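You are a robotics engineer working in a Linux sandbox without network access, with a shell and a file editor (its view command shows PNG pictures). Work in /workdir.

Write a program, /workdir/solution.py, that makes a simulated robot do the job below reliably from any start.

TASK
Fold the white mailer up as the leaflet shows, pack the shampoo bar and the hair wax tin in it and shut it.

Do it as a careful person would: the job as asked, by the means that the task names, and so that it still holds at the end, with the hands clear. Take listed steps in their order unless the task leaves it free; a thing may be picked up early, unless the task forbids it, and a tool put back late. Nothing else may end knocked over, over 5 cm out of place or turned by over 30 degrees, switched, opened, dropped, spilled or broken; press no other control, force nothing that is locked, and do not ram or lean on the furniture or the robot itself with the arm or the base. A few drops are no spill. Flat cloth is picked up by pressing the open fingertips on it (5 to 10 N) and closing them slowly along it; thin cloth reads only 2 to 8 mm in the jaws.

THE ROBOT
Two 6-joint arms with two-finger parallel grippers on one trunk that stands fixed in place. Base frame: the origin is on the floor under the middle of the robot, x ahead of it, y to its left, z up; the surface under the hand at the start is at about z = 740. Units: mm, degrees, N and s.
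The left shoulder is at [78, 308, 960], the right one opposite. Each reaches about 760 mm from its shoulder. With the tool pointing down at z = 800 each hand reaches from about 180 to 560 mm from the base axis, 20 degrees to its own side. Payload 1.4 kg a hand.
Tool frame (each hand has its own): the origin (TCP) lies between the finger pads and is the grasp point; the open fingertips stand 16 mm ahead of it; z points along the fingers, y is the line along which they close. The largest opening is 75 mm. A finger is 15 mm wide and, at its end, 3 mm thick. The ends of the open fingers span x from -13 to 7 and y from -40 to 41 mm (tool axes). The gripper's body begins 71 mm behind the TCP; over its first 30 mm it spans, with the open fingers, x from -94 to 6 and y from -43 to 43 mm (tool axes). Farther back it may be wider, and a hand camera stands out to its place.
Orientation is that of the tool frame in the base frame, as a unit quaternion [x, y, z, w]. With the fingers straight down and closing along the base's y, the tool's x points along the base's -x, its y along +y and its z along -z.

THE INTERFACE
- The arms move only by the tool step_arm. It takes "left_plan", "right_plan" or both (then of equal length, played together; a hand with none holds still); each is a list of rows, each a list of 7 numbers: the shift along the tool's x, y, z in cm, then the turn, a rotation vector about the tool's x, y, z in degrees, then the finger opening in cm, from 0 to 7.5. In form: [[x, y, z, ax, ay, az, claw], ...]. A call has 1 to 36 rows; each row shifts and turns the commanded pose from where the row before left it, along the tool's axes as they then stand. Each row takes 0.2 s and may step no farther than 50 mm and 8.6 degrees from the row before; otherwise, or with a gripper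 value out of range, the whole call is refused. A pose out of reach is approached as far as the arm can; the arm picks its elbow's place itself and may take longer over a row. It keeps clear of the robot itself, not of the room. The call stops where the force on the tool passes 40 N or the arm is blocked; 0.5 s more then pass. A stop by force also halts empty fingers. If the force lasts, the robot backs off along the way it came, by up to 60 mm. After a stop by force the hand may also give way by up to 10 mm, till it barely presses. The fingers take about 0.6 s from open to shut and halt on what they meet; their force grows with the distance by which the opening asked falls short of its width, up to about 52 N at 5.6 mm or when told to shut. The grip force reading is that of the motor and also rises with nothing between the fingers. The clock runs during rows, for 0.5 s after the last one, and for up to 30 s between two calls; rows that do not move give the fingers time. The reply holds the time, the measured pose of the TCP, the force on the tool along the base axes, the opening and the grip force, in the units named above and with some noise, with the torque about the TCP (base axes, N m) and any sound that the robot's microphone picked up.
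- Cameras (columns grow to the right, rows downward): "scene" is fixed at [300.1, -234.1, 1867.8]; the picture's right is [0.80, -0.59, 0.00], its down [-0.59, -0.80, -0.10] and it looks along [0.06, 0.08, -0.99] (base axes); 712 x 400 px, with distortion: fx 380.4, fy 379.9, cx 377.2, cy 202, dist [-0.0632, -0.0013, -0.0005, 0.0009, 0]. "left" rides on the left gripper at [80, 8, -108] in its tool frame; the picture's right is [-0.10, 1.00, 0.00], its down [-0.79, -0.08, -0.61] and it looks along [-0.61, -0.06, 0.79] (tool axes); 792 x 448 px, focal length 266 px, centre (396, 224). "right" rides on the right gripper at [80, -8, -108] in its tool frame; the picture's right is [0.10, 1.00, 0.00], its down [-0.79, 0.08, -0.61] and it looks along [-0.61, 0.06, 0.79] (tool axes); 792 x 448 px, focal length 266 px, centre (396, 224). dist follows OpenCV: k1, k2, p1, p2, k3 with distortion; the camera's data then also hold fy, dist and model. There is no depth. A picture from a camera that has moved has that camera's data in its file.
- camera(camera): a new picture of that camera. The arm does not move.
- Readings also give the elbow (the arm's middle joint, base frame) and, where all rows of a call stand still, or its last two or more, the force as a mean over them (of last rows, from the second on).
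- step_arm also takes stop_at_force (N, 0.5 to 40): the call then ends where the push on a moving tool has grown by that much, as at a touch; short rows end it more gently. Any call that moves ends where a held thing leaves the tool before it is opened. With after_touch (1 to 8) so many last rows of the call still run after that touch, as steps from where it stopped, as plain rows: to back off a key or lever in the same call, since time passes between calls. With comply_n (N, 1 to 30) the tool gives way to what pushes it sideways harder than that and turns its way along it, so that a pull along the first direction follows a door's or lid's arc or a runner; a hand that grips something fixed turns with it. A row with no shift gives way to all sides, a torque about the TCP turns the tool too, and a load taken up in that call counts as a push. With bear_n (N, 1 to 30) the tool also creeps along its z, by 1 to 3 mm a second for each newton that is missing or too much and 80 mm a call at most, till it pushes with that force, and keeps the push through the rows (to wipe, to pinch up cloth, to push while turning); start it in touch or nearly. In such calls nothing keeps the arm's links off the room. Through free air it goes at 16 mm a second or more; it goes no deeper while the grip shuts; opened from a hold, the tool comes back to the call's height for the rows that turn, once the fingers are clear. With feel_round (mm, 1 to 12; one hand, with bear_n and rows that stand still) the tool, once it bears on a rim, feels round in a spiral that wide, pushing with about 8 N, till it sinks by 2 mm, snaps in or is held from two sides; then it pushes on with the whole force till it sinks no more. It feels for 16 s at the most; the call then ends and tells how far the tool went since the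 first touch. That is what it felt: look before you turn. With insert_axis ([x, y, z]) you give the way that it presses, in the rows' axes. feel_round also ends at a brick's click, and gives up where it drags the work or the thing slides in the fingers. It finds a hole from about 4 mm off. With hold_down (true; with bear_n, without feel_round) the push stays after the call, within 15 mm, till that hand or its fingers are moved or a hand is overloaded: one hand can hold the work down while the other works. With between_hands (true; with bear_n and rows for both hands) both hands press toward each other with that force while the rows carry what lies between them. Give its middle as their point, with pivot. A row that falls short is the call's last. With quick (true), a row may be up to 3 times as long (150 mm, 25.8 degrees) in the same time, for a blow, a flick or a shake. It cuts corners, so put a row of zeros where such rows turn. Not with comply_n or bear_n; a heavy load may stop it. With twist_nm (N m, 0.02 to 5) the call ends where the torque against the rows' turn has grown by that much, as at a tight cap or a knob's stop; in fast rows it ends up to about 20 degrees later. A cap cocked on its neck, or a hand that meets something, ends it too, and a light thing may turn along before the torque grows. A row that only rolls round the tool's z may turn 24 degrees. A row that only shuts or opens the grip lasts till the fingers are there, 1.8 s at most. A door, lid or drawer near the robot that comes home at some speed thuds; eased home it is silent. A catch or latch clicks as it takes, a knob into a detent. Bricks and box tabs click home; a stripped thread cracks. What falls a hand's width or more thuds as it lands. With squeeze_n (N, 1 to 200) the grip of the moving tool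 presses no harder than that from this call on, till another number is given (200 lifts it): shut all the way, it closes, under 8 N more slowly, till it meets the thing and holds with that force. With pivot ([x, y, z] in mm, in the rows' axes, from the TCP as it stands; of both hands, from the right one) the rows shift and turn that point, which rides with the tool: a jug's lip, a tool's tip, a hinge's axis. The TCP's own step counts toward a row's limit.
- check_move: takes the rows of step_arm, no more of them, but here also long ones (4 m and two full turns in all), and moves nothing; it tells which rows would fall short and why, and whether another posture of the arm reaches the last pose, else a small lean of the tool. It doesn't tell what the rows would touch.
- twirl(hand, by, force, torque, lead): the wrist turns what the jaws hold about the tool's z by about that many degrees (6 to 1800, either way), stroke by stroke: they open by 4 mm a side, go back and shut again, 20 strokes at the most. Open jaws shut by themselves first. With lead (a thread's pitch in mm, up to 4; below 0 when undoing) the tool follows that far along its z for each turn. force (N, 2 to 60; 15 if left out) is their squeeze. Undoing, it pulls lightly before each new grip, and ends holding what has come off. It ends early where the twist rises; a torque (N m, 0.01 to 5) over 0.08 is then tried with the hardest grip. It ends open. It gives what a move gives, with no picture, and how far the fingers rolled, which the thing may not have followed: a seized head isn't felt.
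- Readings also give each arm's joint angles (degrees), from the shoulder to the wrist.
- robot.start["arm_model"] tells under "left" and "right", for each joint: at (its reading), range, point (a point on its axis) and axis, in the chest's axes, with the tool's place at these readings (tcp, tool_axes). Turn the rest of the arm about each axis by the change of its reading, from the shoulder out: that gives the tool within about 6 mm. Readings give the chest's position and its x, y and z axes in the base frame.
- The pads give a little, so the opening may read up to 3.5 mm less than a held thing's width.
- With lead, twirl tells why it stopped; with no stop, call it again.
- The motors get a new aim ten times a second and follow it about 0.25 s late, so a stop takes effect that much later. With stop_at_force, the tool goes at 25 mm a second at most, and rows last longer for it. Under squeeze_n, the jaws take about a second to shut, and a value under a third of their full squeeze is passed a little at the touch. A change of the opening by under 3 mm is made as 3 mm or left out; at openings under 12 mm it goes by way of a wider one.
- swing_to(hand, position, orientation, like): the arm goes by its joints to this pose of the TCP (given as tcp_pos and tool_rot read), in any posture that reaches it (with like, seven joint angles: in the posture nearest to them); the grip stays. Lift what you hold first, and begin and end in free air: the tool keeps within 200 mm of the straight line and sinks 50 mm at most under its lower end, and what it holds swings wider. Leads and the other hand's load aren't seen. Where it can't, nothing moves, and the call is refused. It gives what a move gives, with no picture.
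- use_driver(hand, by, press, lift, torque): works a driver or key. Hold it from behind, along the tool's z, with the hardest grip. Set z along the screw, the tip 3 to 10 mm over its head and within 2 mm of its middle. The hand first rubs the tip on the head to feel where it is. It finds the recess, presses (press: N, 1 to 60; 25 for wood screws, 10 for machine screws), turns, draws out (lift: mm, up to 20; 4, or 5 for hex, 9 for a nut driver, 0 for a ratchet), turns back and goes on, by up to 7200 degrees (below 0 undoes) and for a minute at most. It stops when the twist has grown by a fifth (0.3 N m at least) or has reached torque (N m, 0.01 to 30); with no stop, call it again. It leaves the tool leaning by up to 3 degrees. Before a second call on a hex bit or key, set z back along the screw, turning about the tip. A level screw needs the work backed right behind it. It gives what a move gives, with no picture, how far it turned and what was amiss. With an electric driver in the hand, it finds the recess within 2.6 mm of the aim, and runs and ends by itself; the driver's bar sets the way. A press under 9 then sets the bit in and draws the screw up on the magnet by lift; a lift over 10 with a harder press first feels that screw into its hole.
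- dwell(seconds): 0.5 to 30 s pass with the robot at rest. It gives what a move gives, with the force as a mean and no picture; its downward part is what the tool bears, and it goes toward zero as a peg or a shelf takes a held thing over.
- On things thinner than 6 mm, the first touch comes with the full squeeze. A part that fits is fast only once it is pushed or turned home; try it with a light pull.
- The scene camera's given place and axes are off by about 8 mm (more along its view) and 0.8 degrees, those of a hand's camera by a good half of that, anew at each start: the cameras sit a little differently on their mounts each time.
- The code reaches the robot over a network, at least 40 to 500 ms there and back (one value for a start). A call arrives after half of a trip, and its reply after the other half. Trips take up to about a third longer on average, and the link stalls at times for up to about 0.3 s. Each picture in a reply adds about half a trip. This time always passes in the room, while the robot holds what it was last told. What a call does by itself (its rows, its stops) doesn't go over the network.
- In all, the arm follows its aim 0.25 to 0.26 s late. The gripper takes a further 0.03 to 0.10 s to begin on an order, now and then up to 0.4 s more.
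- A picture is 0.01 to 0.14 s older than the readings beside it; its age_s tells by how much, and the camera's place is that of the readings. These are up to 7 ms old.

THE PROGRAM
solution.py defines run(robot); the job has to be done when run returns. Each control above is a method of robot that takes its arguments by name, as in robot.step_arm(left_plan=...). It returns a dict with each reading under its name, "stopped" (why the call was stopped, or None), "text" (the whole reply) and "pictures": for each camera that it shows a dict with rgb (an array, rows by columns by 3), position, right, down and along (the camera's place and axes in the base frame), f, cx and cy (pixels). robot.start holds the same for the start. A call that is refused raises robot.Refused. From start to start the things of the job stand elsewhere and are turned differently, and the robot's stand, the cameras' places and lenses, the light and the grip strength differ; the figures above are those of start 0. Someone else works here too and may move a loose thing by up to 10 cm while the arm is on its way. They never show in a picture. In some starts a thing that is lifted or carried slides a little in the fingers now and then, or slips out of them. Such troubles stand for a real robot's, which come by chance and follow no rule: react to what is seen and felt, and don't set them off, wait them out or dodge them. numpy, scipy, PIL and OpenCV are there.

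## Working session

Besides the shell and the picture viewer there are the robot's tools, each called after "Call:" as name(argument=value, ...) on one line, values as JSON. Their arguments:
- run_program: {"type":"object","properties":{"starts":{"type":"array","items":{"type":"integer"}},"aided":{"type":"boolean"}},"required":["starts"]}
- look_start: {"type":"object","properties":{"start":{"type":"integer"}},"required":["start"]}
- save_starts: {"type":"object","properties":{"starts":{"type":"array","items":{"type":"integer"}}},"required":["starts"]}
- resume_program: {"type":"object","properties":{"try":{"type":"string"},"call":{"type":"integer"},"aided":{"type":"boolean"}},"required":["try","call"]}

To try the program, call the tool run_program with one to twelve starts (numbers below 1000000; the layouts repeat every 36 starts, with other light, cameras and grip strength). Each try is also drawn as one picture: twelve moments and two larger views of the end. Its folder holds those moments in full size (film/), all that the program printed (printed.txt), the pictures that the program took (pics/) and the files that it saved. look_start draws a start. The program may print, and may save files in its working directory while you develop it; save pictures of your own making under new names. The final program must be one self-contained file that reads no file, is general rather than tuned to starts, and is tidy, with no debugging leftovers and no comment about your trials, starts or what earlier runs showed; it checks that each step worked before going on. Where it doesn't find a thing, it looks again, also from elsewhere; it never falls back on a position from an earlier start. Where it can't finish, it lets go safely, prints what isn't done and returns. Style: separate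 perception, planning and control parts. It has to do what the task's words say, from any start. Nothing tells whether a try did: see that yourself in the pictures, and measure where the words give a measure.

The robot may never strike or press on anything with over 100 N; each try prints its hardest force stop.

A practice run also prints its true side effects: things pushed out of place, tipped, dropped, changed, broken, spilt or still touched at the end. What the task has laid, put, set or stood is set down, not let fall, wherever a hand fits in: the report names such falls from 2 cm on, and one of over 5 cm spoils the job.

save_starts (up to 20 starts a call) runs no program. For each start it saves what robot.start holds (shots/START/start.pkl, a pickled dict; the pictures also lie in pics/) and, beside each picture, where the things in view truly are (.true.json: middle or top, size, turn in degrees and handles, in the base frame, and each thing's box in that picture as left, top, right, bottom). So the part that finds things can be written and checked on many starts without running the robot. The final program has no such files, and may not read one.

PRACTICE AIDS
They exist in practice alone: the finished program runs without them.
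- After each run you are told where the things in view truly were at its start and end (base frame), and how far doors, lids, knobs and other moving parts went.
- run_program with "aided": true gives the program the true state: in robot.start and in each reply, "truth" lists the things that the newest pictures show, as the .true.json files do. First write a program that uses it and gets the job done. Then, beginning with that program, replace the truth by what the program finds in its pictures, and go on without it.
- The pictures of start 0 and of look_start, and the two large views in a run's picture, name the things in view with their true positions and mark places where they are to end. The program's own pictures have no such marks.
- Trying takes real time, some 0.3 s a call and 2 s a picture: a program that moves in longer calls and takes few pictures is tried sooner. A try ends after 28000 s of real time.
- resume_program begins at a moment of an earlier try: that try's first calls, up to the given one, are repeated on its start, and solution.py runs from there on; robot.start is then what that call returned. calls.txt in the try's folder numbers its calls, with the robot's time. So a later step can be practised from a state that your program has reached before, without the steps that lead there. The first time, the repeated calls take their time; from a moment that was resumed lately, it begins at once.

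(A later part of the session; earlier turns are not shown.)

```bash
cd /workdir && cat dev/d_control.py
```

```text
# ---------------------------------------------------------------- control

class Arm:
    """One arm's command, and what has been learnt about how its soft, sticky joints follow it."""
    STIFFNESS = 1000 * np.array([80, 80, 80, 11, 11.5, 10])
    CENTRE = np.array([350.0, 0.0, 800.0])
    FRICTION, SAG = slice(6, 12), slice(12, 18)
    SAG_SIGMA = np.radians(0.15)

    def __init__(self, chain):
        self.chain = chain
        self.x = np.r_[np.zeros(6), np.radians([0.25] * 6), np.zeros(6)]
        self.P = np.diag(np.r_[np.zeros(6), np.radians([0.07] * 6), [self.SAG_SIGMA] * 6] ** 2)
        self.command = self.q = self.way = self.aim = None

    def start_over(self, reading, aim):
        """Takes the place where the hand stands as its command, which is then known only roughly."""
        self.command, self.q, self.way, self.aim = reading.pose, reading.q, np.zeros(6), aim
        self.doubt(reading)

    def doubt(self, reading, shift=0.0):
        """Allows for the command being off by a little of each joint's angle, and by a shift (mm)."""
        spread = np.linalg.inv(self.lever(reading.pose)) @ self.chain.jacobian(reading.q) * np.radians(0.45)
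        self.P[:6, :6] += spread @ spread.T + np.diag([shift] * 3 + [shift / 400] * 3) ** 2

    def lever(self, pose):
        """How a small shift and turn about CENTRE moves a pose."""
        A = np.eye(6)
        A[:3, 3:] = np.cross(np.eye(3), pose[:3, 3] - self.CENTRE).T
        return A

    def command_for(self, pose, q, way, load):
        """What to ask of the joints so that they come to a pose, moving the given way and under a load."""
        lead = way * self.x[self.FRICTION] - self.x[self.SAG] + self.chain.jacobian(q).T @ load / self.STIFFNESS
        return self.chain.forward(q + lead) @ inv(self.chain.forward(q)) @ pose

    def advance(self, aim, command, q, way):
        keep = np.exp(-np.degrees(np.abs(q - self.q).max()) / 40)
        self.x[self.SAG] *= keep
        self.P[self.SAG] *= keep
        self.P[:, self.SAG] *= keep
        self.P[self.SAG, self.SAG] += (1 - keep ** 2) * self.SAG_SIGMA ** 2 * np.eye(6)
        self.aim, self.command, self.q, self.way = aim, command, q, way

    def learn(self, reading, in_the_open=False):
        """Learns from where the free hand has come to rest. Near the work, a large error means that it touches."""
        J = self.chain.jacobian(reading.q)
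        H = np.hstack([self.lever(reading.pose), -J * self.way, J])
        off = np.r_[reading.pose[:3, 3] - self.command[:3, 3], logr(reading.pose[:3, :3] @ self.command[:3, :3].T)]
        residual = off - H @ self.x
        noise = np.radians(0.08 + 0.15 * (1 - np.abs(self.way)))
        S = H @ self.P @ H.T + (J * noise ** 2) @ J.T + np.diag([0.02] * 3 + [1e-6] * 3)
        if residual @ np.linalg.solve(S, residual) > 60:
            if in_the_open:
                self.doubt(reading, np.linalg.norm(residual[:3]) + 400 * np.linalg.norm(residual[3:]))
                self.learn(reading)
            return
        gain = self.P @ H.T @ np.linalg.inv(S)
        self.x += gain @ residual
        self.P -= gain @ H @ self.P
        R = rotv(self.x[3:6])
        self.command = hom(R, self.x[:3] + self.CENTRE - R @ self.CENTRE) @ self.command
        self.x[:6] = 0


class Rig:
    """The arms and cameras, moved and read in true poses."""

    def __init__(self, robot):
        self.robot = robot
        self.chains = {h: Chain(robot.start, h) for h in HANDS}
        self.belief = Belief(self.chains)
        self.arms = {h: Arm(self.chains[h]) for h in HANDS}
        self.clicked, self.tints = False, {}
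        self.last_views = {camera: deque(maxlen=3) for camera in CAMERAS}
        self.take(robot.start)
        for hand in HANDS:
            self.arms[hand].start_over(self.readings[hand], Aim(self.tool(hand), self.readings[hand].opening))

    def take(self, reply):
        self.readings = {h: Reading(reply, h) for h in HANDS}
        self.clicked |= 'heard: click' in reply.get('text', '')

    def tool(self, hand):
        """Where the hand is."""
        return self.belief.tool(hand, self.readings[hand].pose, self.readings[hand].q)

    def aim(self, hand):
        return self.arms[hand].aim

    def bears(self, hand, force):
        """Whether a hand is meant to press down harder than that, and does."""
        return min(-self.aim(hand).load[2], self.readings[hand].force[2]) > force

    def look(self, camera):
        view = View(camera, self.robot.camera(camera=camera)['pictures'][camera], self.readings)
        if camera not in self.tints:
            self.tints[camera] = view.wood_tint()
        view.balance(self.tints[camera])
        if camera in HANDS:
            self.belief.wander(camera)
        self.last_views[camera].append(view)
        return view

    def wait(self, seconds):
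        self.take(self.robot.dwell(seconds=seconds))

    def next_row(self, hand, last, aim):
        """The row that leads on to an aim, and the state after it: aim, command, joint angles, their way."""
        _, command, q, way = last
        pose, q_new, _ = self.belief.reading_for(hand, aim.pose, q)
        way = np.clip(way + np.degrees(q_new - q) / 0.1, -1, 1)
        D = inv(command) @ self.arms[hand].command_for(pose, q_new, way, aim.load)
        spin = logr(D[:3, :3])
        spin *= min(1, np.radians(8.5) / (np.linalg.norm(spin) + 1e-12))
        shift = D[:3, 3] * min(1, 49 / (np.linalg.norm(D[:3, 3]) + 1e-12))
        row = [float(v) for v in (*shift / 10, *np.degrees(spin), np.clip(aim.opening, 0, 75) / 10)]
        return row, (aim, command @ hom(rotv(spin), shift), q_new, way)

    def rows(self, paths, step, swing):
        """Cuts paths of equal length into short steps: for each hand a list of rows with the states after them."""
        rows = {h: [(None, (a.aim, a.command, a.q, a.way))] for h, a in self.arms.items() if h in paths}
        for goals in zip(*paths.values()):
            legs = {h: (rows[h][-1][1][0], goal) for h, goal in zip(paths, goals)}
            n = 1
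            for begin, goal in legs.values():
                far, turned = apart(begin.pose, goal.pose)
                n = max(n, far / step, turned / swing, np.abs(goal.load - begin.load)[:3].max() / 1.5)
            n = int(np.ceil(n))
            for h, (begin, goal) in legs.items():
                for i in range(n):
                    rows[h].append(self.next_row(h, rows[h][-1][1], begin.toward(goal, (i + 1) / n)))
        return {h: r[1:] for h, r in rows.items()}

    def send(self, rows, options):
        """One call to the arms; returns the number of rows that ran, why it was stopped, and how far it fell short."""
        try:
            reply = self.robot.step_arm(**{h + '_plan': [row for row, _ in r] for h, r in rows.items()}, **options)
        except self.robot.Refused as refusal:
            raise Trouble(f'a move was refused: {refusal}') from refusal
        holders = [h for h in HANDS if h not in rows and self.bears(h, 14)]
        self.take(reply)
        stopped = reply['stopped']
        if not stopped and not all(self.bears(hand, 7) for hand in holders):
            stopped = 'the hand that holds the work down went slack'
        shortfalls = re.findall(r'(left|right) hand out of reach.*?row (\d+).*?short by ([\d.]+) mm', reply['text'])
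        ends = [row for _, row, _ in shortfalls] + re.findall(r'row (\d+)', stopped or '')
        done = min(len(next(iter(rows.values()))), *map(int, ends), 36)
        short = {h: float(mm) for h, _, mm in shortfalls}
        for hand, r in rows.items():
            arm, (aim, command, q, way) = self.arms[hand], r[done - 1][1]
            if hand in short:
                before = r[done - 2][1][1] if done > 1 else arm.command
                command = blend(command, before, min(1, short[hand] / (apart(command, before)[0] + 1e-6)))
                arm.doubt(self.readings[hand], short[hand] / 2)
            arm.advance(aim, command, q, way)
        if stopped:
            for hand, arm in self.arms.items():
                arm.start_over(self.readings[hand], Aim(self.tool(hand), arm.aim.opening))
        return done, stopped, max(short.values(), default=0)

    def play(self, paths, step=20.0, swing=6.0, rest=0, free=False, carrying=False, **options):
        """Takes the hands through lists of aims of equal length. Free hands learn from where they come to rest.
        While a hand holds the work down, the move is taken up again after one stop."""
        rows = self.rows(paths, step, swing)
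        if free:
            options['squeeze_n'] = 30
        for r in rows.values():
            r += [([0.0] * 6 + r[-1][0][6:], r[-1][1])] * (rest + free)
        resting = {h: arm.aim for h, arm in self.arms.items() if h not in paths}
        patience = int(any(arm.aim.load.any() for arm in self.arms.values()))
        while len(next(iter(rows.values()))):
            done, stopped, short = self.send({h: r[:36] for h, r in rows.items()}, options)
            if short > 12:
                raise Trouble('a pose was out of reach')
            patience -= bool(stopped) and 'held thing left' not in stopped
            if stopped and (carrying or patience < 0):
                raise Trouble(stopped)
            if stopped:
                for hand, aim in resting.items():
                    self.move(hand, aim)
            rows = {h: r[done - bool(stopped):] for h, r in rows.items()}
            if stopped or short:
                rows = self.rows({h: [state[0] for _, state in r] for h, r in rows.items()}, step, swing)
        if free:
            for hand in paths:
                self.arms[hand].learn(self.readings[hand], apply(self.tool(hand), TIP)[2] > TABLE + 170)

    def move(self, hand, *aims, **options):
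        self.play({hand: aims}, **options)

    def travel(self, **paths):
        """Moves free hands at a good pace."""
        self.play(paths, step=40, swing=8, free=True)

    def place(self, hand, *aims, within=1.0, **options):
        """Moves a free hand, and corrects it till its fingertips are that near (mm) to the last aim."""
        self.move(hand, *aims, free=True, **options)
        for _ in range(3):
            if np.linalg.norm(apply(self.tool(hand), TIP) - apply(aims[-1].pose, TIP)) < within:
                break
            self.arms[hand].q = self.readings[hand].q
            self.move(hand, aims[-1], free=True)

    def compliance(self, hand):
        """How far (mm) the fingertips give for each newton, as a matrix."""
        J = self.chains[hand].jacobian(self.arms[hand].q)
        J = J[:3] + np.cross(J[3:].T, self.aim(hand).pose[:3, :3] @ TIP).T
        return (J / Arm.STIFFNESS) @ J.T


class Bench:
    """Handling of the mailer, in its own frame."""

    def __init__(self, rig):
        self.rig, self.belief = rig, rig.belief

    def frame(self):
        return self.belief.frame()

    def angle(self, panel):
        return self.belief.angles()[panel]

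    def axis(self, direction):
        """The level axis of the mailer that is nearest to a direction of the base frame."""
        local = self.frame()[:3, :3].T @ direction
        return max((X, -X, Y, -Y), key=lambda a: a @ local)

    def aim(self, hand):
        return self.rig.aim(hand).within(inv(self.frame()))

    def tip(self, hand, tip=TIP):
        return apply(inv(self.frame()) @ self.rig.tool(hand), tip)

    def move(self, hand, *aims, **options):
        self.rig.move(hand, *[a.within(self.frame()) for a in aims], **options)

    def place(self, hand, *aims, **options):
        self.rig.place(hand, *[a.within(self.frame()) for a in aims], **options)

    def park(self, *hands, at=(330, 340, 180)):
        """Takes open hands to their own sides, where their cameras overlook the table."""
        points = {h: np.array(at) * [1, SIDE[h], 1] + TABLE * UP for h in hands}
        self.rig.travel(**{h: [from_above(self.rig.chains[h], points[h], 75, 10, 0, SIDE[h] * 20)] for h in hands})

    def withdraw(self):
        """Takes the load off both hands, opens them a little and brings them away from the work."""
        for hand in HANDS:
            here = Aim(self.rig.tool(hand), self.rig.readings[hand].opening)
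            opened = here.opened(min(here.opening + 16, 75))
            away = opened.backed(60)
            high = from_above(self.rig.chains[hand], [*away.pose[:2, 3], TABLE + 245], opened.opening, 12)
            near_work = np.linalg.norm(self.tip(hand)[:2]) < 280
            way_out = [away, away.toward(high, 0.3).shifted(40 * UP), high] if near_work else [opened.shifted(30 * UP)]
            for aim in (here, opened, *way_out):
                with contextlib.suppress(Trouble):
                    self.rig.move(hand, aim, rest=1)
            for height in (255, 180)[not near_work:]:
                with contextlib.suppress(Trouble):
                    self.park(hand, at=(330, 340, height))

    def glance(self, *cameras, slid=1.5, **bent):
        """Updates the mailer's pose and creases from new pictures; 'bent' gives the likely angles of fresh folds."""
        views = [self.rig.look(camera) for camera in cameras]
        prior = self.belief.loosen(slid, slid / 2, slid / 1.5).expect(6, **bent).copy()
        rebent = prior.copy()
        fit = self.belief.rebend(views, rebent, self.belief.see(views), bent)
        held = any(self.rig.aim(hand).load.any() for hand in HANDS)
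        if fit.denies(0.4, 80) if held else fit.denies(0.55):
            views = views if 'scene' in cameras else [self.rig.look('scene'), *views]
            fit = self.belief.find_again(views, [prior, rebent] if bent else [prior])
            if not fit.confirms(0.7):
                self.belief.x, self.belief.P = prior.x, prior.P
                raise Trouble('the mailer does not look as it should')
        return fit

    def choose(self, *shapes):
        """Looks with all cameras, and goes by that of several sets of crease angles which fits best."""
        views = [self.rig.look(camera) for camera in CAMERAS]
        self.belief.take_best(views, [self.belief.copy().loosen(2, 1, 1).expect(6, **shape) for shape in shapes])

    def approach(self, hand, *aims, within=1.0):
        """Brings a hand to where it is to begin, looks from there and sets it right."""
        self.move(hand, *aims, step=30, free=True)
        for _ in range(3):
            before = self.frame() @ aims[-1].pose
            self.glance(hand)
            if apart(before, self.frame() @ aims[-1].pose)[0] < 12:
                return self.place(hand, aims[-1], within=within)
            self.move(hand, self.aim(hand).backed(40), aims[-1].backed(40), aims[-1], free=True)
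        raise Trouble('the mailer keeps moving')

    def hold(self, hand, R, point, *via, force=20.0):
        """Presses the shut fingers on the floor panel."""
        touch = tip_at(R, [*point, CARD])
        self.approach(hand, *via, touch.shifted(12 * UP), within=1.5)
        self.move(hand, touch.pushing(-3 * UP), touch.pushing(-force * UP), step=4)

    def let_go(self, hand, *via):
        eased = self.aim(hand).backed(0)
        self.move(hand, eased, eased.shifted(12 * UP), step=6)
        self.move(hand, *via, free=True)

    def pinch(self, hand, grip, squeeze=30):
        """Shuts the fingers on a panel."""
        self.move(hand, grip.opened(0), squeeze_n=squeeze, rest=4)
        for _ in range(3):
            if self.rig.readings[hand].opening > 1.1 * CARD:
                self.rig.wait(0.5)
        if self.rig.readings[hand].opening < CARD / 3:
            raise Trouble('the card is not between the fingers')

    def release(self, hand, back=45, up=40):
        """Lets go of a panel that is between the fingers."""
        eased = self.aim(hand).backed(0)
        self.move(hand, eased, eased.opened(30), rest=2)
        self.move(hand, eased.opened(30).backed(back), eased.opened(30).backed(back).shifted(up * UP), free=True)

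    def bend(self, hand, stroke, first, peak, moment, first_moment=0.0):
        """Pushes a panel round till the fingertip tells that it is at the peak; returns that angle and the moment."""
        self.move(hand, *stroke.aims(first, peak, first_moment, moment), step=8)
        for _ in range(6):
            angle = stroke.angle_at(self.tip(hand), peak)
            if angle > peak - 1.5 or moment > 15 * stroke.radius:
                break
            push = self.frame()[:3, :3] @ panel_axes(stroke.panel, stroke.state(peak))[1]
            force = 0.8 * np.radians(peak - angle) * stroke.radius / (push @ self.rig.compliance(hand) @ push)
            moment += np.clip(force, 0.5, 2.5) * stroke.radius
            self.move(hand, stroke.aim(peak, moment))
        return stroke.angle_at(self.tip(hand), peak), moment

    def follow(self, hand, *aims, most=4.0):
        """Goes from aim to aim against something that yields, adding the force that it takes to keep up."""
        R, extra = self.frame()[:3, :3], np.zeros(3)
        for aim in aims:
            for _ in range(3):
                self.move(hand, Aim(aim.pose, aim.opening, aim.load + aim.pushing(extra).load), step=6, rest=1)
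                behind = apply(aim.pose, TIP) - self.tip(hand)
                extra = extra + 0.7 * R.T @ np.linalg.solve(self.rig.compliance(hand) + 0.5 * np.eye(3), R @ behind)
                extra *= min(1, most / (np.linalg.norm(extra) + 1e-9))
                if np.linalg.norm(behind[1:]) < 3.5:
                    break

    def drag(self, goal, near_edge, force=6.0):
        """Slides the flat blank some way toward a goal under one fingertip of each hand."""
        rig = self.rig
        frames, tracks = plan_drag(rig.chains, self.frame(), goal, near_edge)
        aims = {h: [from_above(rig.chains[h], point) for point in tracks[h]] for h in HANDS}
        rig.travel(**{h: [aims[h][0].shifted(70 * UP)] for h in HANDS})
        self.glance(*HANDS, slid=0.3)
        if apart(frames[0], self.frame())[0] > 10:
            return
        rig.play({h: [aims[h][0].shifted(10 * UP)] for h in HANDS}, free=True)
        rig.play({h: [aims[h][0].pushing(-2 * UP), aims[h][0].pushing(-force * UP)] for h in HANDS}, step=4)
        held = [apply(inv(self.frame()) @ rig.tool(h), TIP) for h in HANDS]
        ways = {h: [unit(way) for way in np.gradient(tracks[h], axis=0)] for h in HANDS}
        rig.play({h: [aim.pushing(force * (0.6 * way - UP)) for aim, way in zip(aims[h], ways[h])] for h in HANDS},
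                 step=10, swing=4, rest=1)
        tips = [apply(rig.tool(h), TIP) for h in HANDS]
        pose, local = (hom(frame(UP, a - b), (a + b) / 2) for a, b in (tips, held))
        self.belief.move_box(pose @ inv(local), 8, 4)
        here = {h: Aim(rig.tool(h), 0) for h in HANDS}
        rig.play({h: [here[h].shifted(3 * UP), here[h].shifted(20 * UP), here[h].shifted(80 * UP)] for h in HANDS}, free=True)
        self.glance(*CAMERAS)
```

```bash
cd /workdir && cat dev/c_plan.py dev/b_survey.py
```

```text
# ---------------------------------------------------------------- planning
# Aims are made in the mailer's frame, with z counted from the table.

class Aim:
    """Where a hand is to be, how wide, and the load that it is to put on what it touches (N, N mm at the TCP)."""

    def __init__(self, pose, opening, load=None):
        self.pose, self.opening = pose, opening
        self.load = np.zeros(6) if load is None else load

    def toward(self, other, u):
        return Aim(blend(self.pose, other.pose, u), self.opening + u * (other.opening - self.opening),
                   self.load + u * (other.load - self.load))

    def shifted(self, by):
        return Aim(hom(t=by) @ self.pose, self.opening, self.load)

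    def backed(self, distance):
        """Drawn back along the fingers, without load."""
        return Aim(self.pose @ hom(t=[0, 0, -distance]), self.opening)

    def opened(self, opening):
        return Aim(self.pose, opening, self.load)

    def pushing(self, force, tip=TIP):
        return Aim(self.pose, self.opening, np.r_[force, np.cross(self.pose[:3, :3] @ tip, force)])

    def within(self, T):
        """This aim, given in the frame T, in the frame that T is given in."""
        return Aim(T @ self.pose, self.opening, (self.load.reshape(2, 3) @ T[:3, :3].T).ravel())


def tip_at(R, point, opening=0.0, tip=TIP):
    """The aim that puts a point of the hand, turned by R, at a place."""
    return Aim(hom(R, np.asarray(point, float) - R @ np.asarray(tip, float)), opening)


def leaning(toward, degrees):
    """Direction of fingers that point down and lean with their tips toward a level direction."""
    a = np.radians(degrees)
    return unit([*toward[:2], 0]) * np.sin(a) - UP * np.cos(a)


def hand_axes(toward, degrees, camera):
    """Tool axes for fingers that lean with their tips toward a level direction, the camera on the given side."""
    return frame(leaning(toward, degrees), camera)


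def from_side(out, lean, swing=0.0, roll=0.0):
    """Tool axes for a hand that leans out to a side with its camera below, then swung toward the lid and rolled."""
    return turn(UP, out[0] * swing) @ hand_axes(-out, lean, out) @ turn(UP, out[0] * roll)


def astride(out, lean):
    """Tool axes for fingers on both sides of a side wall, the hand leaning toward the robot and by so much outward."""
    return turn(Y, out[0] * lean) @ hand_axes(Y, 34, -Y)


def over_lid(near):
    """The way by which a hand comes over the raised lid from behind it, with its camera toward 'near'."""
    return [tip_at(hand_axes(-near, 40, near), 20 * near + [0, y, 238]) for y in (140, 70, 0)]


def finger_tip(R, opening, side):
    """The end of the finger that lies toward a side, in the tool frame."""
    return TIP + [0, np.copysign(opening / 2, R[:, 1] @ side), 0]


def on_panel(name, point, angles):
    """Where a point of the flat blank (z from the card's middle) comes to lie, with z from the table."""
    return apply(panel_poses(angles)[name], point) + UP * CARD / 2


def panel_axes(name, angles):
    """The directions away from a panel's crease and out of its inner face."""
    R = panel_poses(angles)[name][:3, :3]
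    return R @ [*PANELS[name][2], 0], R[:, 2]


class Stroke:
    """The way of a fingertip that pushes a panel round its crease from outside."""
    STANDOFF = 3.0

    def __init__(self, panel, radius, offset, axes, angles, yielding=lambda angle: {}):
        """The tip is 'radius' from the crease and 'offset' along it. For each angle 'axes' gives the tool's
        axes and 'yielding' the angles of other creases that give way."""
        self.panel, self.radius, self.axes, self.angles, self.yielding = panel, radius, axes, dict(angles), yielding
        _, point, out, _ = PANELS[panel]
        self.hinge = np.array([*point, 0.0]) + offset * np.abs([out[1], out[0], 0])
        self.point = self.hinge + radius * np.array([*out, 0]) - UP * self.STANDOFF

    def state(self, angle):
        return {**self.angles, **self.yielding(angle), self.panel: angle}

    def aim(self, angle, moment=0.0):
        state = self.state(angle)
        aim = tip_at(self.axes(angle), on_panel(self.panel, self.point, state))
        return aim.pushing(panel_axes(self.panel, state)[1] * moment / self.radius)

    def aims(self, first, last, first_moment=0.0, last_moment=0.0):
        n = int(abs(last - first) / 8) + 2
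        return [self.aim(*v) for v in np.linspace([first, first_moment], [last, last_moment], n)[1:]]

    def angle_at(self, tip, near):
        """The panel's angle, somewhere near the given one, when the fingertip is at this place."""
        out, normal = panel_axes(self.panel, self.state(near))
        arm = tip - on_panel(self.panel, self.hinge, self.state(near))
        return near + np.degrees(np.arctan2(arm @ normal, arm @ out) + self.STANDOFF / self.radius)


def wall_shapes(side):
    """How a side wall that is not locked comes to lie when let go: from flat to rolled in."""
    return [dict(zip(side_wall(side), angles)) for angles in [(2, 3, 3), (38, 5, 5), (48, 30, 30), (52, 53, 62), (90, 80, 100)]]


def fork(out, angles, lid, lean, radius, moment=200, opening=50):
    """Open fingers that come from one side: the rear tip pushes on the lid, so far from its hinge, while the
    front one bears on the tuck."""
    R = turn(X, lean) @ hand_axes(-out, 52, out)
    state = {**angles, 'back': 91, 'lid': lid}
    along, normal = panel_axes('lid', state)
    hinge = on_panel('lid', -28 * out + 112.5 * Y - CARD / 2 * UP, state)
    tip = finger_tip(R, opening, Y) + 3 * X
    aim = tip_at(R, hinge + radius * along, opening, tip)
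    front = apply(aim.pose, tip * [1, -1, 1]) - hinge
    if opening < 70 and lid < 66:
        wedged = np.degrees(np.arctan2(front @ normal - CARD / 2, front @ along - 99.5)) - 2
        state['tuck'] = max(wedged, angles['tuck'])
    push = panel_axes('tuck', state)[1] * min(3 * (state['tuck'] - angles['tuck']), 130) / 38
    return aim.pushing(push + normal * (moment - np.cross(front, push)[0]) / radius)


OPEN_LIDS = [{'lid': lid, 'tuck': tuck} for lid in (0, 20, 38, 55, 70) for tuck in (12, 35, 57)]


def outward(chain, point):
    """The level direction and the distance from an arm's base to a point."""
    way = np.array([*(np.asarray(point)[:2] - chain.points[0, :2]), 0])
    return unit(way), np.linalg.norm(way)


def from_above(chain, point, opening=0.0, lean=0.0, tilt=0.0, spin=0.0):
    """An easy aim for a point of the base frame: the farther and higher, the more the fingers lean outward."""
    out, far = outward(chain, point)
    R = hand_axes(out, np.clip((far - 400) / 5 + (point[2] - TABLE) / 10 + lean, -12, 38), -out)
    return tip_at(turn(out, tilt) @ R @ turn(UP, spin), point, opening)


def overlook(chain, hand, target, short, height, lean=0.0, tilt=0.0, spin=0.0):
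    """An aim from which a hand's camera sees a place on the table."""
    out, far = outward(chain, target)
    point = chain.points[0] * [1, 1, 0] + out * np.clip(far - short, 290, 490) + (TABLE + height) * UP
    return from_above(chain, point, 75, lean, SIDE[hand] * tilt, SIDE[hand] * spin)


def room_for(chain, hand, poses):
    """For poses that follow one another: the degrees left to a joint's end, or 0 where it can't be."""
    out = outward(chain, poses[0][:3, 3])[0]
    q = np.radians([0, 30, 90, 60, 90, 0])
    q[0] = np.arctan2(out[1], out[0]) * np.sign(chain.axes[0, 2])
    q[5] = np.clip(-logr(chain.forward(q)[:3, :3].T @ poses[0][:3, :3])[2], *chain.limits[5])
    body, rooms = np.vstack(hand_hulls(hand, 0)[-3:]), []
    for pose in poses:
        q, short = chain.solve(pose, q)
        x, _, z = apply(pose, body).T
        rooms.append(0 if short > 1 or ((x < 195) & (z < 960)).any() else chain.margin(q))
    return np.array(rooms)


BLANK_MIDDLE = np.array([0.0, 50.0, 0.0])
PRESS_POINTS = np.array([(s * x, y, CARD) for s in (1, -1) for x, y in
                         [(180, 0), (115, 0), (100, 82), (100, -80), (40, -82), (95, 165), (35, 238), (35, 160)]])


def blank_between(now, goal, u):
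    """The mailer's frame part way to a goal, turning about the middle of the blank."""
    return blend(now @ hom(t=BLANK_MIDDLE), goal @ hom(t=BLANK_MIDDLE), u) @ hom(t=-BLANK_MIDDLE)


def plan_drag(chains, now, goal, near_edge):
    """The frames through which two fingertips can slide the flat blank toward a goal, and each hand's track."""
    frames = [blank_between(now, goal, u) for u in np.linspace(0, 1, 11)]
    tracks = np.stack([apply(T, PRESS_POINTS) for T in frames], 1)
    rooms, arms = {}, {}
    for hand, chain in chains.items():
        rooms[hand] = np.array([room_for(chain, hand, [from_above(chain, p).pose for p in track]) for track in tracks])
        rooms[hand] *= tracks[..., 0] > near_edge + 25
        out = np.array([[outward(chain, p)[0] for p in track] for track in tracks])
        arms[hand] = tracks[:, :, None] + out[:, :, None] * np.array([-200, -150, -100, -50, 0, 45, 90])[:, None]
    options = []
    for i, j in np.ndindex(len(tracks), len(tracks)):
        gap = np.linalg.norm(arms['left'][i][:, :, None] - arms['right'][j][:, None], axis=-1).min((1, 2))
        span = np.linalg.norm(PRESS_POINTS[i] - PRESS_POINTS[j])
        room = np.minimum(rooms['left'][i], rooms['right'][j])
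        n = np.cumprod((room > 9) & (gap > 130) & (tracks[i, :, 1] - tracks[j, :, 1] > 90) & (span > 180)).sum()
        options.append((n + min(room[:n].min(), 25) / 100 + min(span, 320) / 1000 if n else 0, n, i, j))
    _, n, i, j = max(options)
    if n < 2:
        raise Trouble('the blank is out of reach')
    return frames[:n], {'left': tracks[i, :n], 'right': tracks[j, :n]}


def grip_at(place, heading, lean, tilt=0.0, ground=TABLE):
    """The grip across a thing that lies on the table, with the fingers leaning toward a heading (degrees)."""
    along = turn(UP, heading)[:, 0]
    return tip_at(turn(along, tilt) @ hand_axes(along, lean, -along), [*place[:2], ground + 5], 75)


def aside(hand, lean, tilt):
    """The grip at a spot out of the way, where a thing can be set down with this lean of the fingers."""
    return grip_at((min(480, 460 + 4 * lean), SIDE[hand] * 460), 0, lean, tilt)


def plan_grip(chain, hand, thing, place, leans):
    """The heading, lean and tilt that leave the arm most room at a thing, or None."""
    options = []
    for heading in place[2] + np.array(thing.headings):
        if abs(wrap(heading)) > 135:
            continue
        for lean in leans:
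            for tilt in (0, 8, -8):
                grip = grip_at(place, heading, lean, tilt)
                room = room_for(chain, hand, [grip.backed(55).pose, grip.pose, grip.shifted(25 * UP).pose]).min()
                if room > 6:
                    options.append((min(room, 25) - abs(tilt) - abs(lean - 20) / 10 - abs(wrap(heading)) / 90, heading, lean, tilt))
                    break
    return max(options)[1:] if options else None


def plan_tow(chain, hand, thing, place):
    """The aim that puts the shut fingers on top of a thing, and the way that they are to tow it."""
    way = 70 * unit([420 - place[0], SIDE[hand] * 420 - place[1], 0])
    top = np.array([*place[:2], TABLE + thing.height]) + 10 * unit(way)
    stances = [(0, 0, 0), (0, 25, 0), (0, 42, 0), (30 * SIDE[hand], 42, 0), (90, 0, 30), (-90, 0, -30)]
    touches = [tip_at(grip_at(top, *stance).pose[:3, :3], top) for stance in stances]
    rooms = [room_for(chain, hand, [t.shifted(by).pose for by in (70 * UP, 0 * UP, way, way + 70 * UP)]).min() for t in touches]
    if max(rooms) < 4:
        raise Trouble(f'the {thing.name} is out of reach')
    return touches[np.argmax(rooms)], way


class Sight:
    """A view together with where its camera is thought to be."""

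    def __init__(self, view, belief):
        self.view, self.camera = view, belief.camera(view)
        self.hidden = belief.robot_depth(view, self.camera)
        for name, pose in panel_poses(belief.angles()).items():
            corners = apply(belief.box() @ pose, [(x, y, 0) for x, y in PANELS[name][3]])
            local = apply(inv(self.camera), np.maximum(corners, [-np.inf, -np.inf, TABLE + 15]))
            if corners[:, 2].max() > TABLE + 25 and local[:, 2].min() > 15:
                cv2.fillPoly(self.hidden, [np.clip(view.pixels(local), -5e3, 5e3).astype(np.int32)], 0)

    def project(self, points):
        """Pixels of points, and whether the camera has them in plain view."""
        local = apply(inv(self.camera), points)
        uv = self.view.pixels(local)
        free = self.view.sample(self.hidden, uv) > np.linalg.norm(local, axis=-1)
        return uv, free & self.view.within(uv) & (local[..., 2] > 25) & (np.abs(local[..., :2]).max(-1) < 1.6 * local[..., 2])


class TableMap:
    """What a camera shows of the plane of the table, as seen from above."""
    STEP = 6.0
    XS, YS = np.arange(60, 900, STEP), np.arange(-720, 720, STEP)

    def __init__(self, sight):
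        self.grid = np.stack(np.meshgrid(self.XS, self.YS, [TABLE], indexing='ij'), -1)[:, :, 0]
        uv, self.seen = sight.project(self.grid)
        cool, shade = (sight.view.sample(image, uv) for image in (sight.view.cool, sight.view.shade))
        grey = np.clip((cool - 0.06) / 0.12, 0, 1)
        self.wood = (self.seen * (1 - grey)).astype(np.float32)
        self.card = (self.seen * grey * np.clip((shade + 0.35) / 0.35, 0, 1)).astype(np.float32)

    @classmethod
    def blank(cls, yaw, size=48):
        """The flat blank as a stencil, with the middle of its floor panel in the middle."""
        stencil = np.zeros((2 * size + 1, 2 * size + 1), np.uint8)
        for *_, outline in PANELS.values():
            corners = np.array(outline) @ turn(UP, yaw)[:2, :2].T / cls.STEP + size
            cv2.fillPoly(stencil, [np.round(16 * corners[:, ::-1]).astype(np.int32)], 1, shift=4)
        return stencil

    def find_blank(self):
        """How well the flat blank fits at best (up to 2), and its x, y and yaw there."""
        within = 2 * self.card - self.seen.astype(np.float32)
        fits = []
        for yaw in range(0, 360, 4):
            stencil = self.blank(yaw)
            core = cv2.erode(stencil, np.ones((3, 3), np.uint8))
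            ring = cv2.dilate(stencil, np.ones((7, 7), np.uint8)) - stencil
            score = sum(cv2.filter2D(image, -1, part.astype(np.float32) / part.sum(), borderType=cv2.BORDER_CONSTANT)
                        for image, part in ((within, core), (self.wood - self.card, ring)))
            i, j = np.unravel_index(score.argmax(), score.shape)
            fits.append((score[i, j], self.XS[i], self.YS[j], yaw))
        return max(fits)


def free_table(table_map, box):
    """From where to where, along x, the middle of the table is free but for the flat blank."""
    grid = table_map.grid
    local = apply(inv(box), grid)[..., :2]
    blank = np.any([inside(outline, local) for *_, outline in PANELS.values()], 0)
    counted = (np.abs(grid[..., 1]) < 400) & (cv2.dilate(blank.astype(np.uint8), np.ones((7, 7), np.uint8)) == 0)
    wood, card, seen = (share * counted for share in (table_map.wood, table_map.card, table_map.seen))
    table = (wood.sum(1) > 0.6 * seen.sum(1)) & (seen.sum(1) > 10)
    white = cv2.erode((card > 0.6 * seen).astype(np.uint8), np.ones((1, 7), np.uint8))
    xs = TableMap.XS
    return xs[np.argmax(table)], xs[(white.any(1) & (xs > 520)) | (xs > 800)][0]


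class Thing:
    """A thing to be packed, known by its size and by its coats: a colour and the faces that have it."""
    WIDTH = 52.0

    def __init__(self, name, length, height, coats):
        self.name, self.length, self.height, self.coats = name, length, height, coats
        self.circular = length == self.WIDTH
        self.yaws = [0] if self.circular else range(0, 360, 15)
        self.headings = range(0, 360, 30 if self.circular else 180)

    def blobs(self, sight, ground):
        """The places on the table, or on another level, where the first coat's colour is seen, the largest first."""
        xs, ys = np.arange(170, 720, 3.0), np.arange(-660, 660, 3.0)
        grid = np.stack(np.meshgrid(xs, ys, [ground + self.height], indexing='ij'), -1)[:, :, 0]
        uv, seen = sight.project(grid)
        mask = (sight.view.sample(self.coats[0][0](sight.view), uv) > 0.5) & seen
        mask = cv2.morphologyEx(mask.astype(np.uint8), cv2.MORPH_CLOSE, np.ones((5, 5), np.uint8))
        _, _, stats, middles = cv2.connectedComponentsWithStats(mask)
        found = [(area, xs[0] + 3 * i, ys[0] + 3 * j) for area, (j, i) in zip(stats[1:, 4], middles[1:]) if 30 < area < 900]
        return [place for _, *place in sorted(found, reverse=True)[:3]]

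    def overlap(self, sight, pose, window, colours, free):
        """How well the coats at this pose cover their colours in a window of the picture (0 to 1)."""
        eye, to_camera = apply(inv(pose), sight.camera[:3, 3]), inv(sight.camera) @ pose
        both, either = 0.0, 1.0
        for (_, faces), colour in zip(self.coats, colours):
            drawn = np.zeros(colour.shape, np.uint8)
            for corners, normal in faces:
                if (eye - corners[0]) @ normal > 0:
                    uv = window(sight.view.pixels(apply(to_camera, corners)))
                    cv2.fillConvexPoly(drawn, np.round(16 * uv).astype(np.int32), 1, shift=4)
            shared = (drawn * colour).sum()
            both += shared
            either += colour.sum() + np.count_nonzero(drawn & free) - shared + 0.3 * np.count_nonzero(drawn > free)
        return both / either

    def fit(self, sight, place, ground):
        """The best overlap near a place, and x, y and yaw for it."""
        around = np.array([[*place, ground + self.height / 2]]) + 70 * np.array([X, -X, Y, -Y, X + Y, X - Y, Y - X, -X - Y]) * 0.8
        uv = sight.project(around)[0]
        corner, scale = uv.min(0), np.ptp(uv, axis=0) / 120
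        grid = corner + scale * np.mgrid[:120, :120][::-1].transpose(1, 2, 0)
        free = (sight.view.within(grid) & (sight.view.sample(sight.hidden, grid) > 1e5)).astype(np.uint8)
        colours = [cv2.morphologyEx(sight.view.sample(tint(sight.view), grid), cv2.MORPH_CLOSE, np.ones((7, 7))) * free
                   for tint, _ in self.coats]

        def score(guess):
            pose = hom(turn(UP, guess[2]), [*guess[:2], ground])
            return self.overlap(sight, pose, lambda uv: (uv - corner) / scale, colours, free)

        def climb(guess, steps):
            best = score(guess)
            for step in steps:
                moves = step * np.vstack([np.eye(3), -np.eye(3)]) * [1, 1, 0 if self.circular else 1.5]
                while (better := max((score(guess + m), tuple(guess + m)) for m in moves))[0] > best:
                    best, guess = better[0], np.array(better[1])
            return best, tuple(guess)

        starts = [np.array([*(place - turn(UP, yaw)[:2, 1] * aside), yaw]) for yaw in self.yaws for aside in (0, 14)]
        starts = sorted((climb(guess, [6]) for guess in sorted(starts, key=score)[-10:]), reverse=True)[:3]
        return max(climb(np.array(guess), [3, 1.5, 0.7]) for _, guess in starts)

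    def find(self, sight, ground=TABLE):
        """How well the thing fits at best in a view (0 to 1), and its x, y and yaw there."""
        return max([self.fit(sight, np.array(place), ground) for place in self.blobs(sight, ground)] + [(0.0, (0, 0, 0))])


def bar_coats(length=39.0, width=26.0, height=20.0, band=15.0):
    """The bar's carton is green on its sides and in a band on its top; the rest of the top is brown."""
    corners = np.array([(length, -width, 0), (length, width, 0), (-length, width, 0), (-length, -width, 0)])
    sides = [(np.array([a, b, b + height * UP, a + height * UP]), a + b) for a, b in zip(corners, np.roll(corners, -1, 0))]

    def top(first, last):
        return np.array([(length, first, height), (length, last, height), (-length, last, height), (-length, first, height)]), UP

    return [(lambda view: ramp(view.green, 0.15, 0.45), [*sides, top(width - band, width)]),
            (lambda view: ramp(view.cool, -0.05, -0.1) * ramp(view.green, 0.15, 0.08), [top(-width, width - band)])]


def tin_coats(radius=23.5, height=18.0):
    """The tin has a blue label on its lid."""
    label = np.array([(x, y, height) for x, y in arc(0, 0, radius, 0, 340, 18)])
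    return [(lambda view: ramp(view.cool, 0.25, 0.45) * ramp(view.green, -0.03, 0.03), [(label, UP)])]


BAR = Thing('shampoo bar', 78.0, 20.0, bar_coats())
TIN = Thing('hair wax tin', 52.0, 18.0, tin_coats())
```

View /workdir/tmp/a.png

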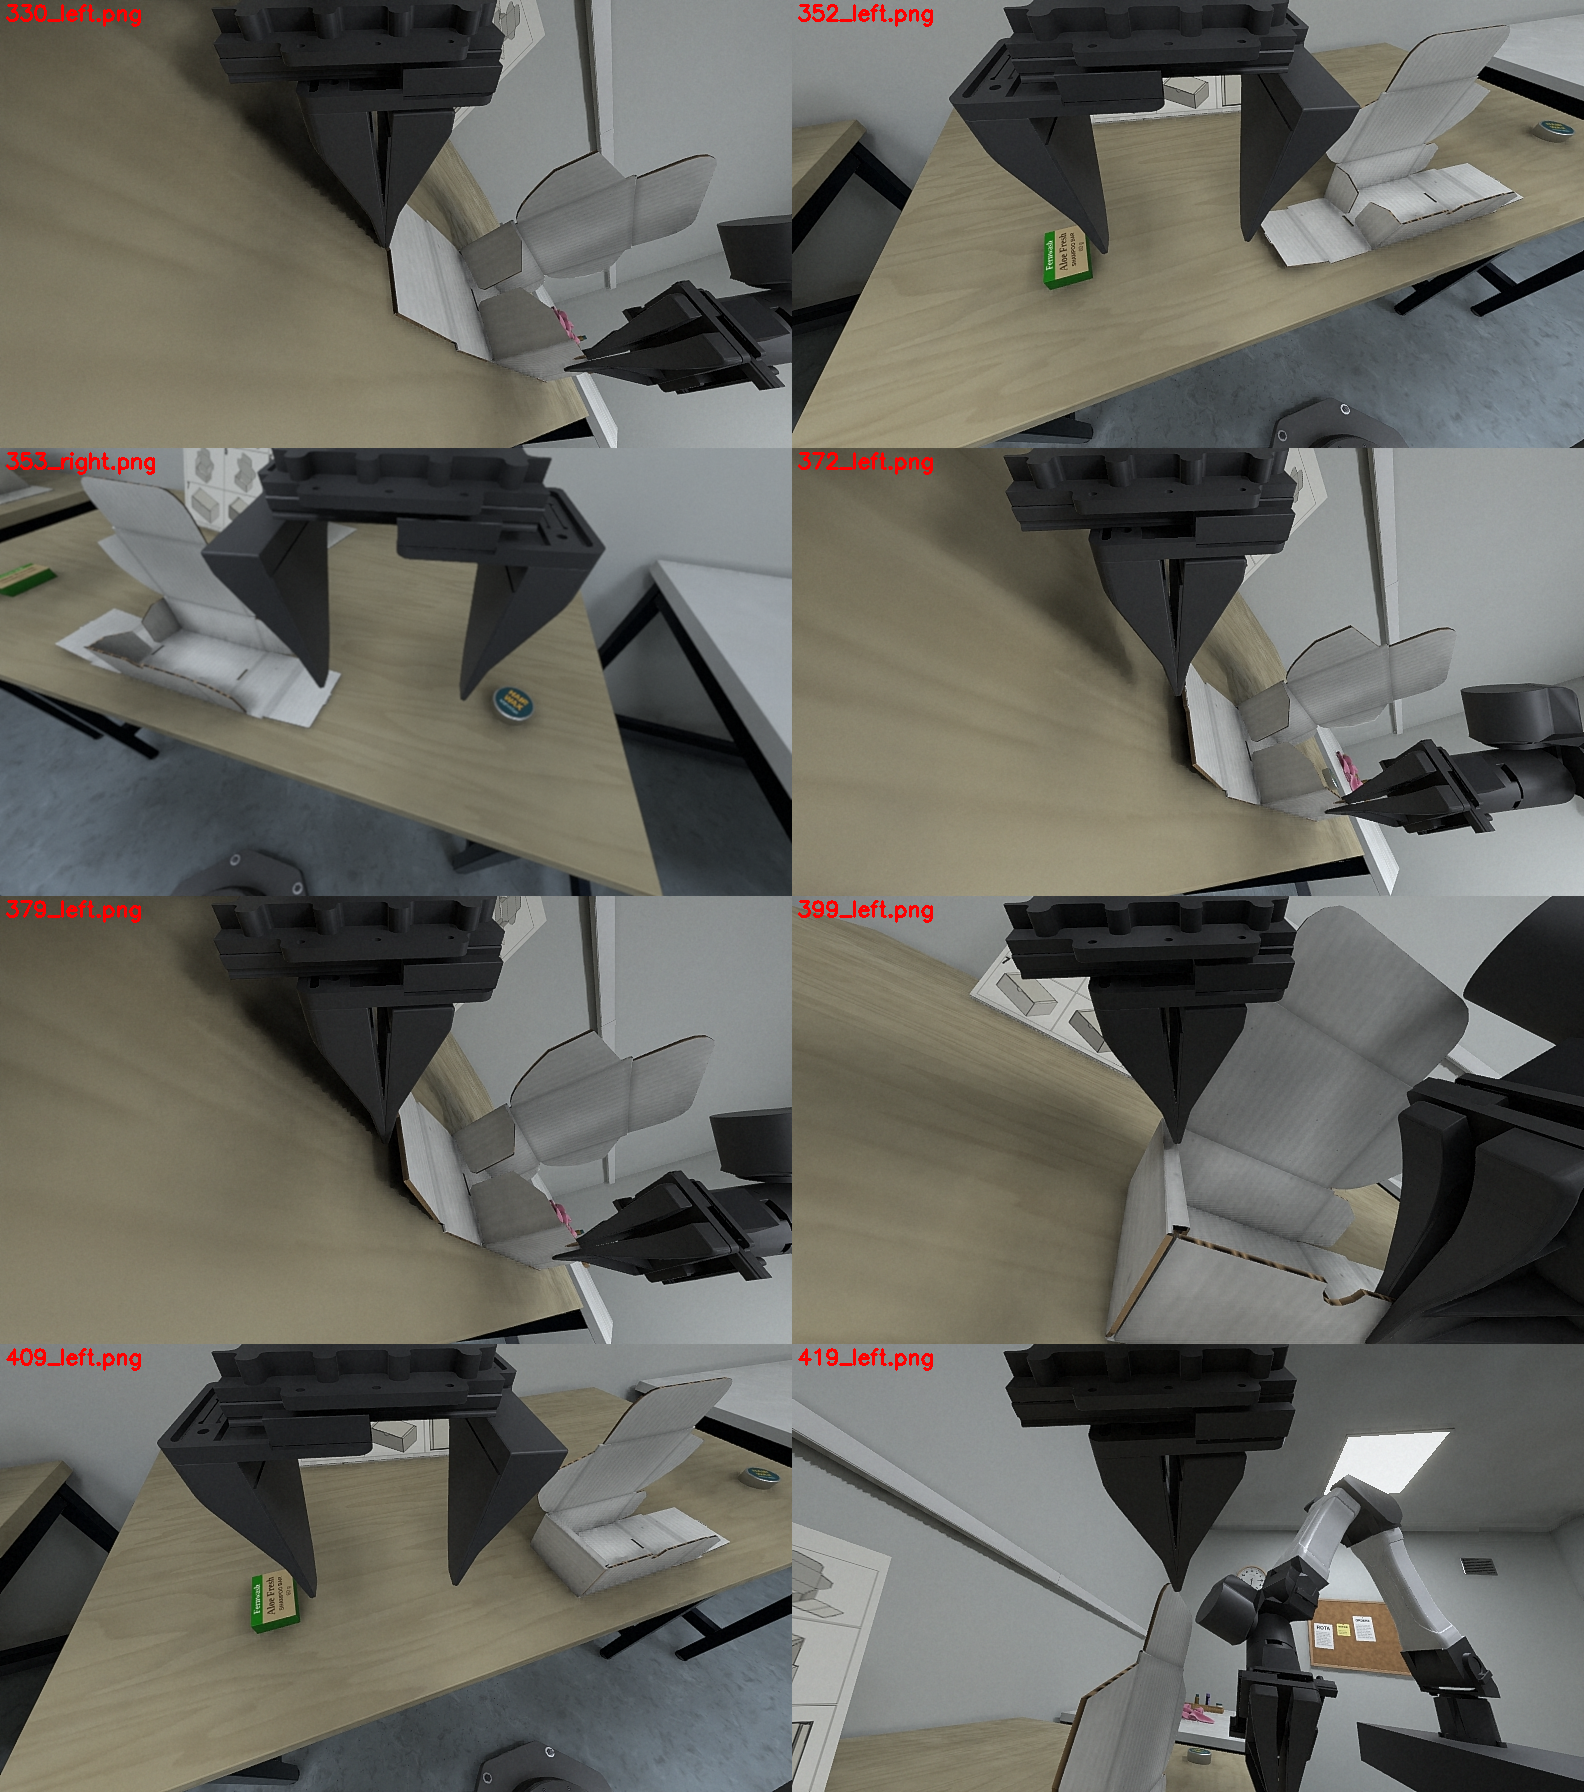

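```bash
cd /workdir && ls runs/101_start218 runs/101_start218/film | head -40; sed -n 380,412p runs/101_start218/calls.txt | cut -c1-330
```

```text
runs/101_start218:
calls.txt
film
film.png
pics
printed.txt
solution.py

runs/101_start218/film:
00_0s.png
01_80s.png
02_207s.png
03_490s.png
04_633s.png
05_816s.png
06_965s.png
07_1049s.png
08_1096s.png
09_1203s.png
10_1278s.png
11_1376s.png
380 793.9 s step_arm
381 798.9 s step_arm
382 799.3 s camera
383 800.8 s step_arm
384 802.5 s step_arm
385 805.4 s step_arm
386 810.3 s dwell
387 815.1 s step_arm
388 815.5 s camera
389 816.0 s camera
390 821.0 s step_arm
391 823.1 s step_arm
392 826.7 s step_arm
393 827.0 s camera
394 827.6 s camera
395 828.1 s camera
396 832.8 s step_arm
397 833.2 s camera
398 834.7 s step_arm
399 836.4 s step_arm
400 838.4 s step_arm
401 842.5 s step_arm
402 843.0 s camera
403 843.5 s camera
404 847.7 s step_arm
405 848.0 s camera
406 849.6 s step_arm
407 851.2 s step_arm
408 854.6 s step_arm
409 857.8 s step_arm
410 858.8 s step_arm
411 866.7 s dwell
412 869.2 s step_arm
```

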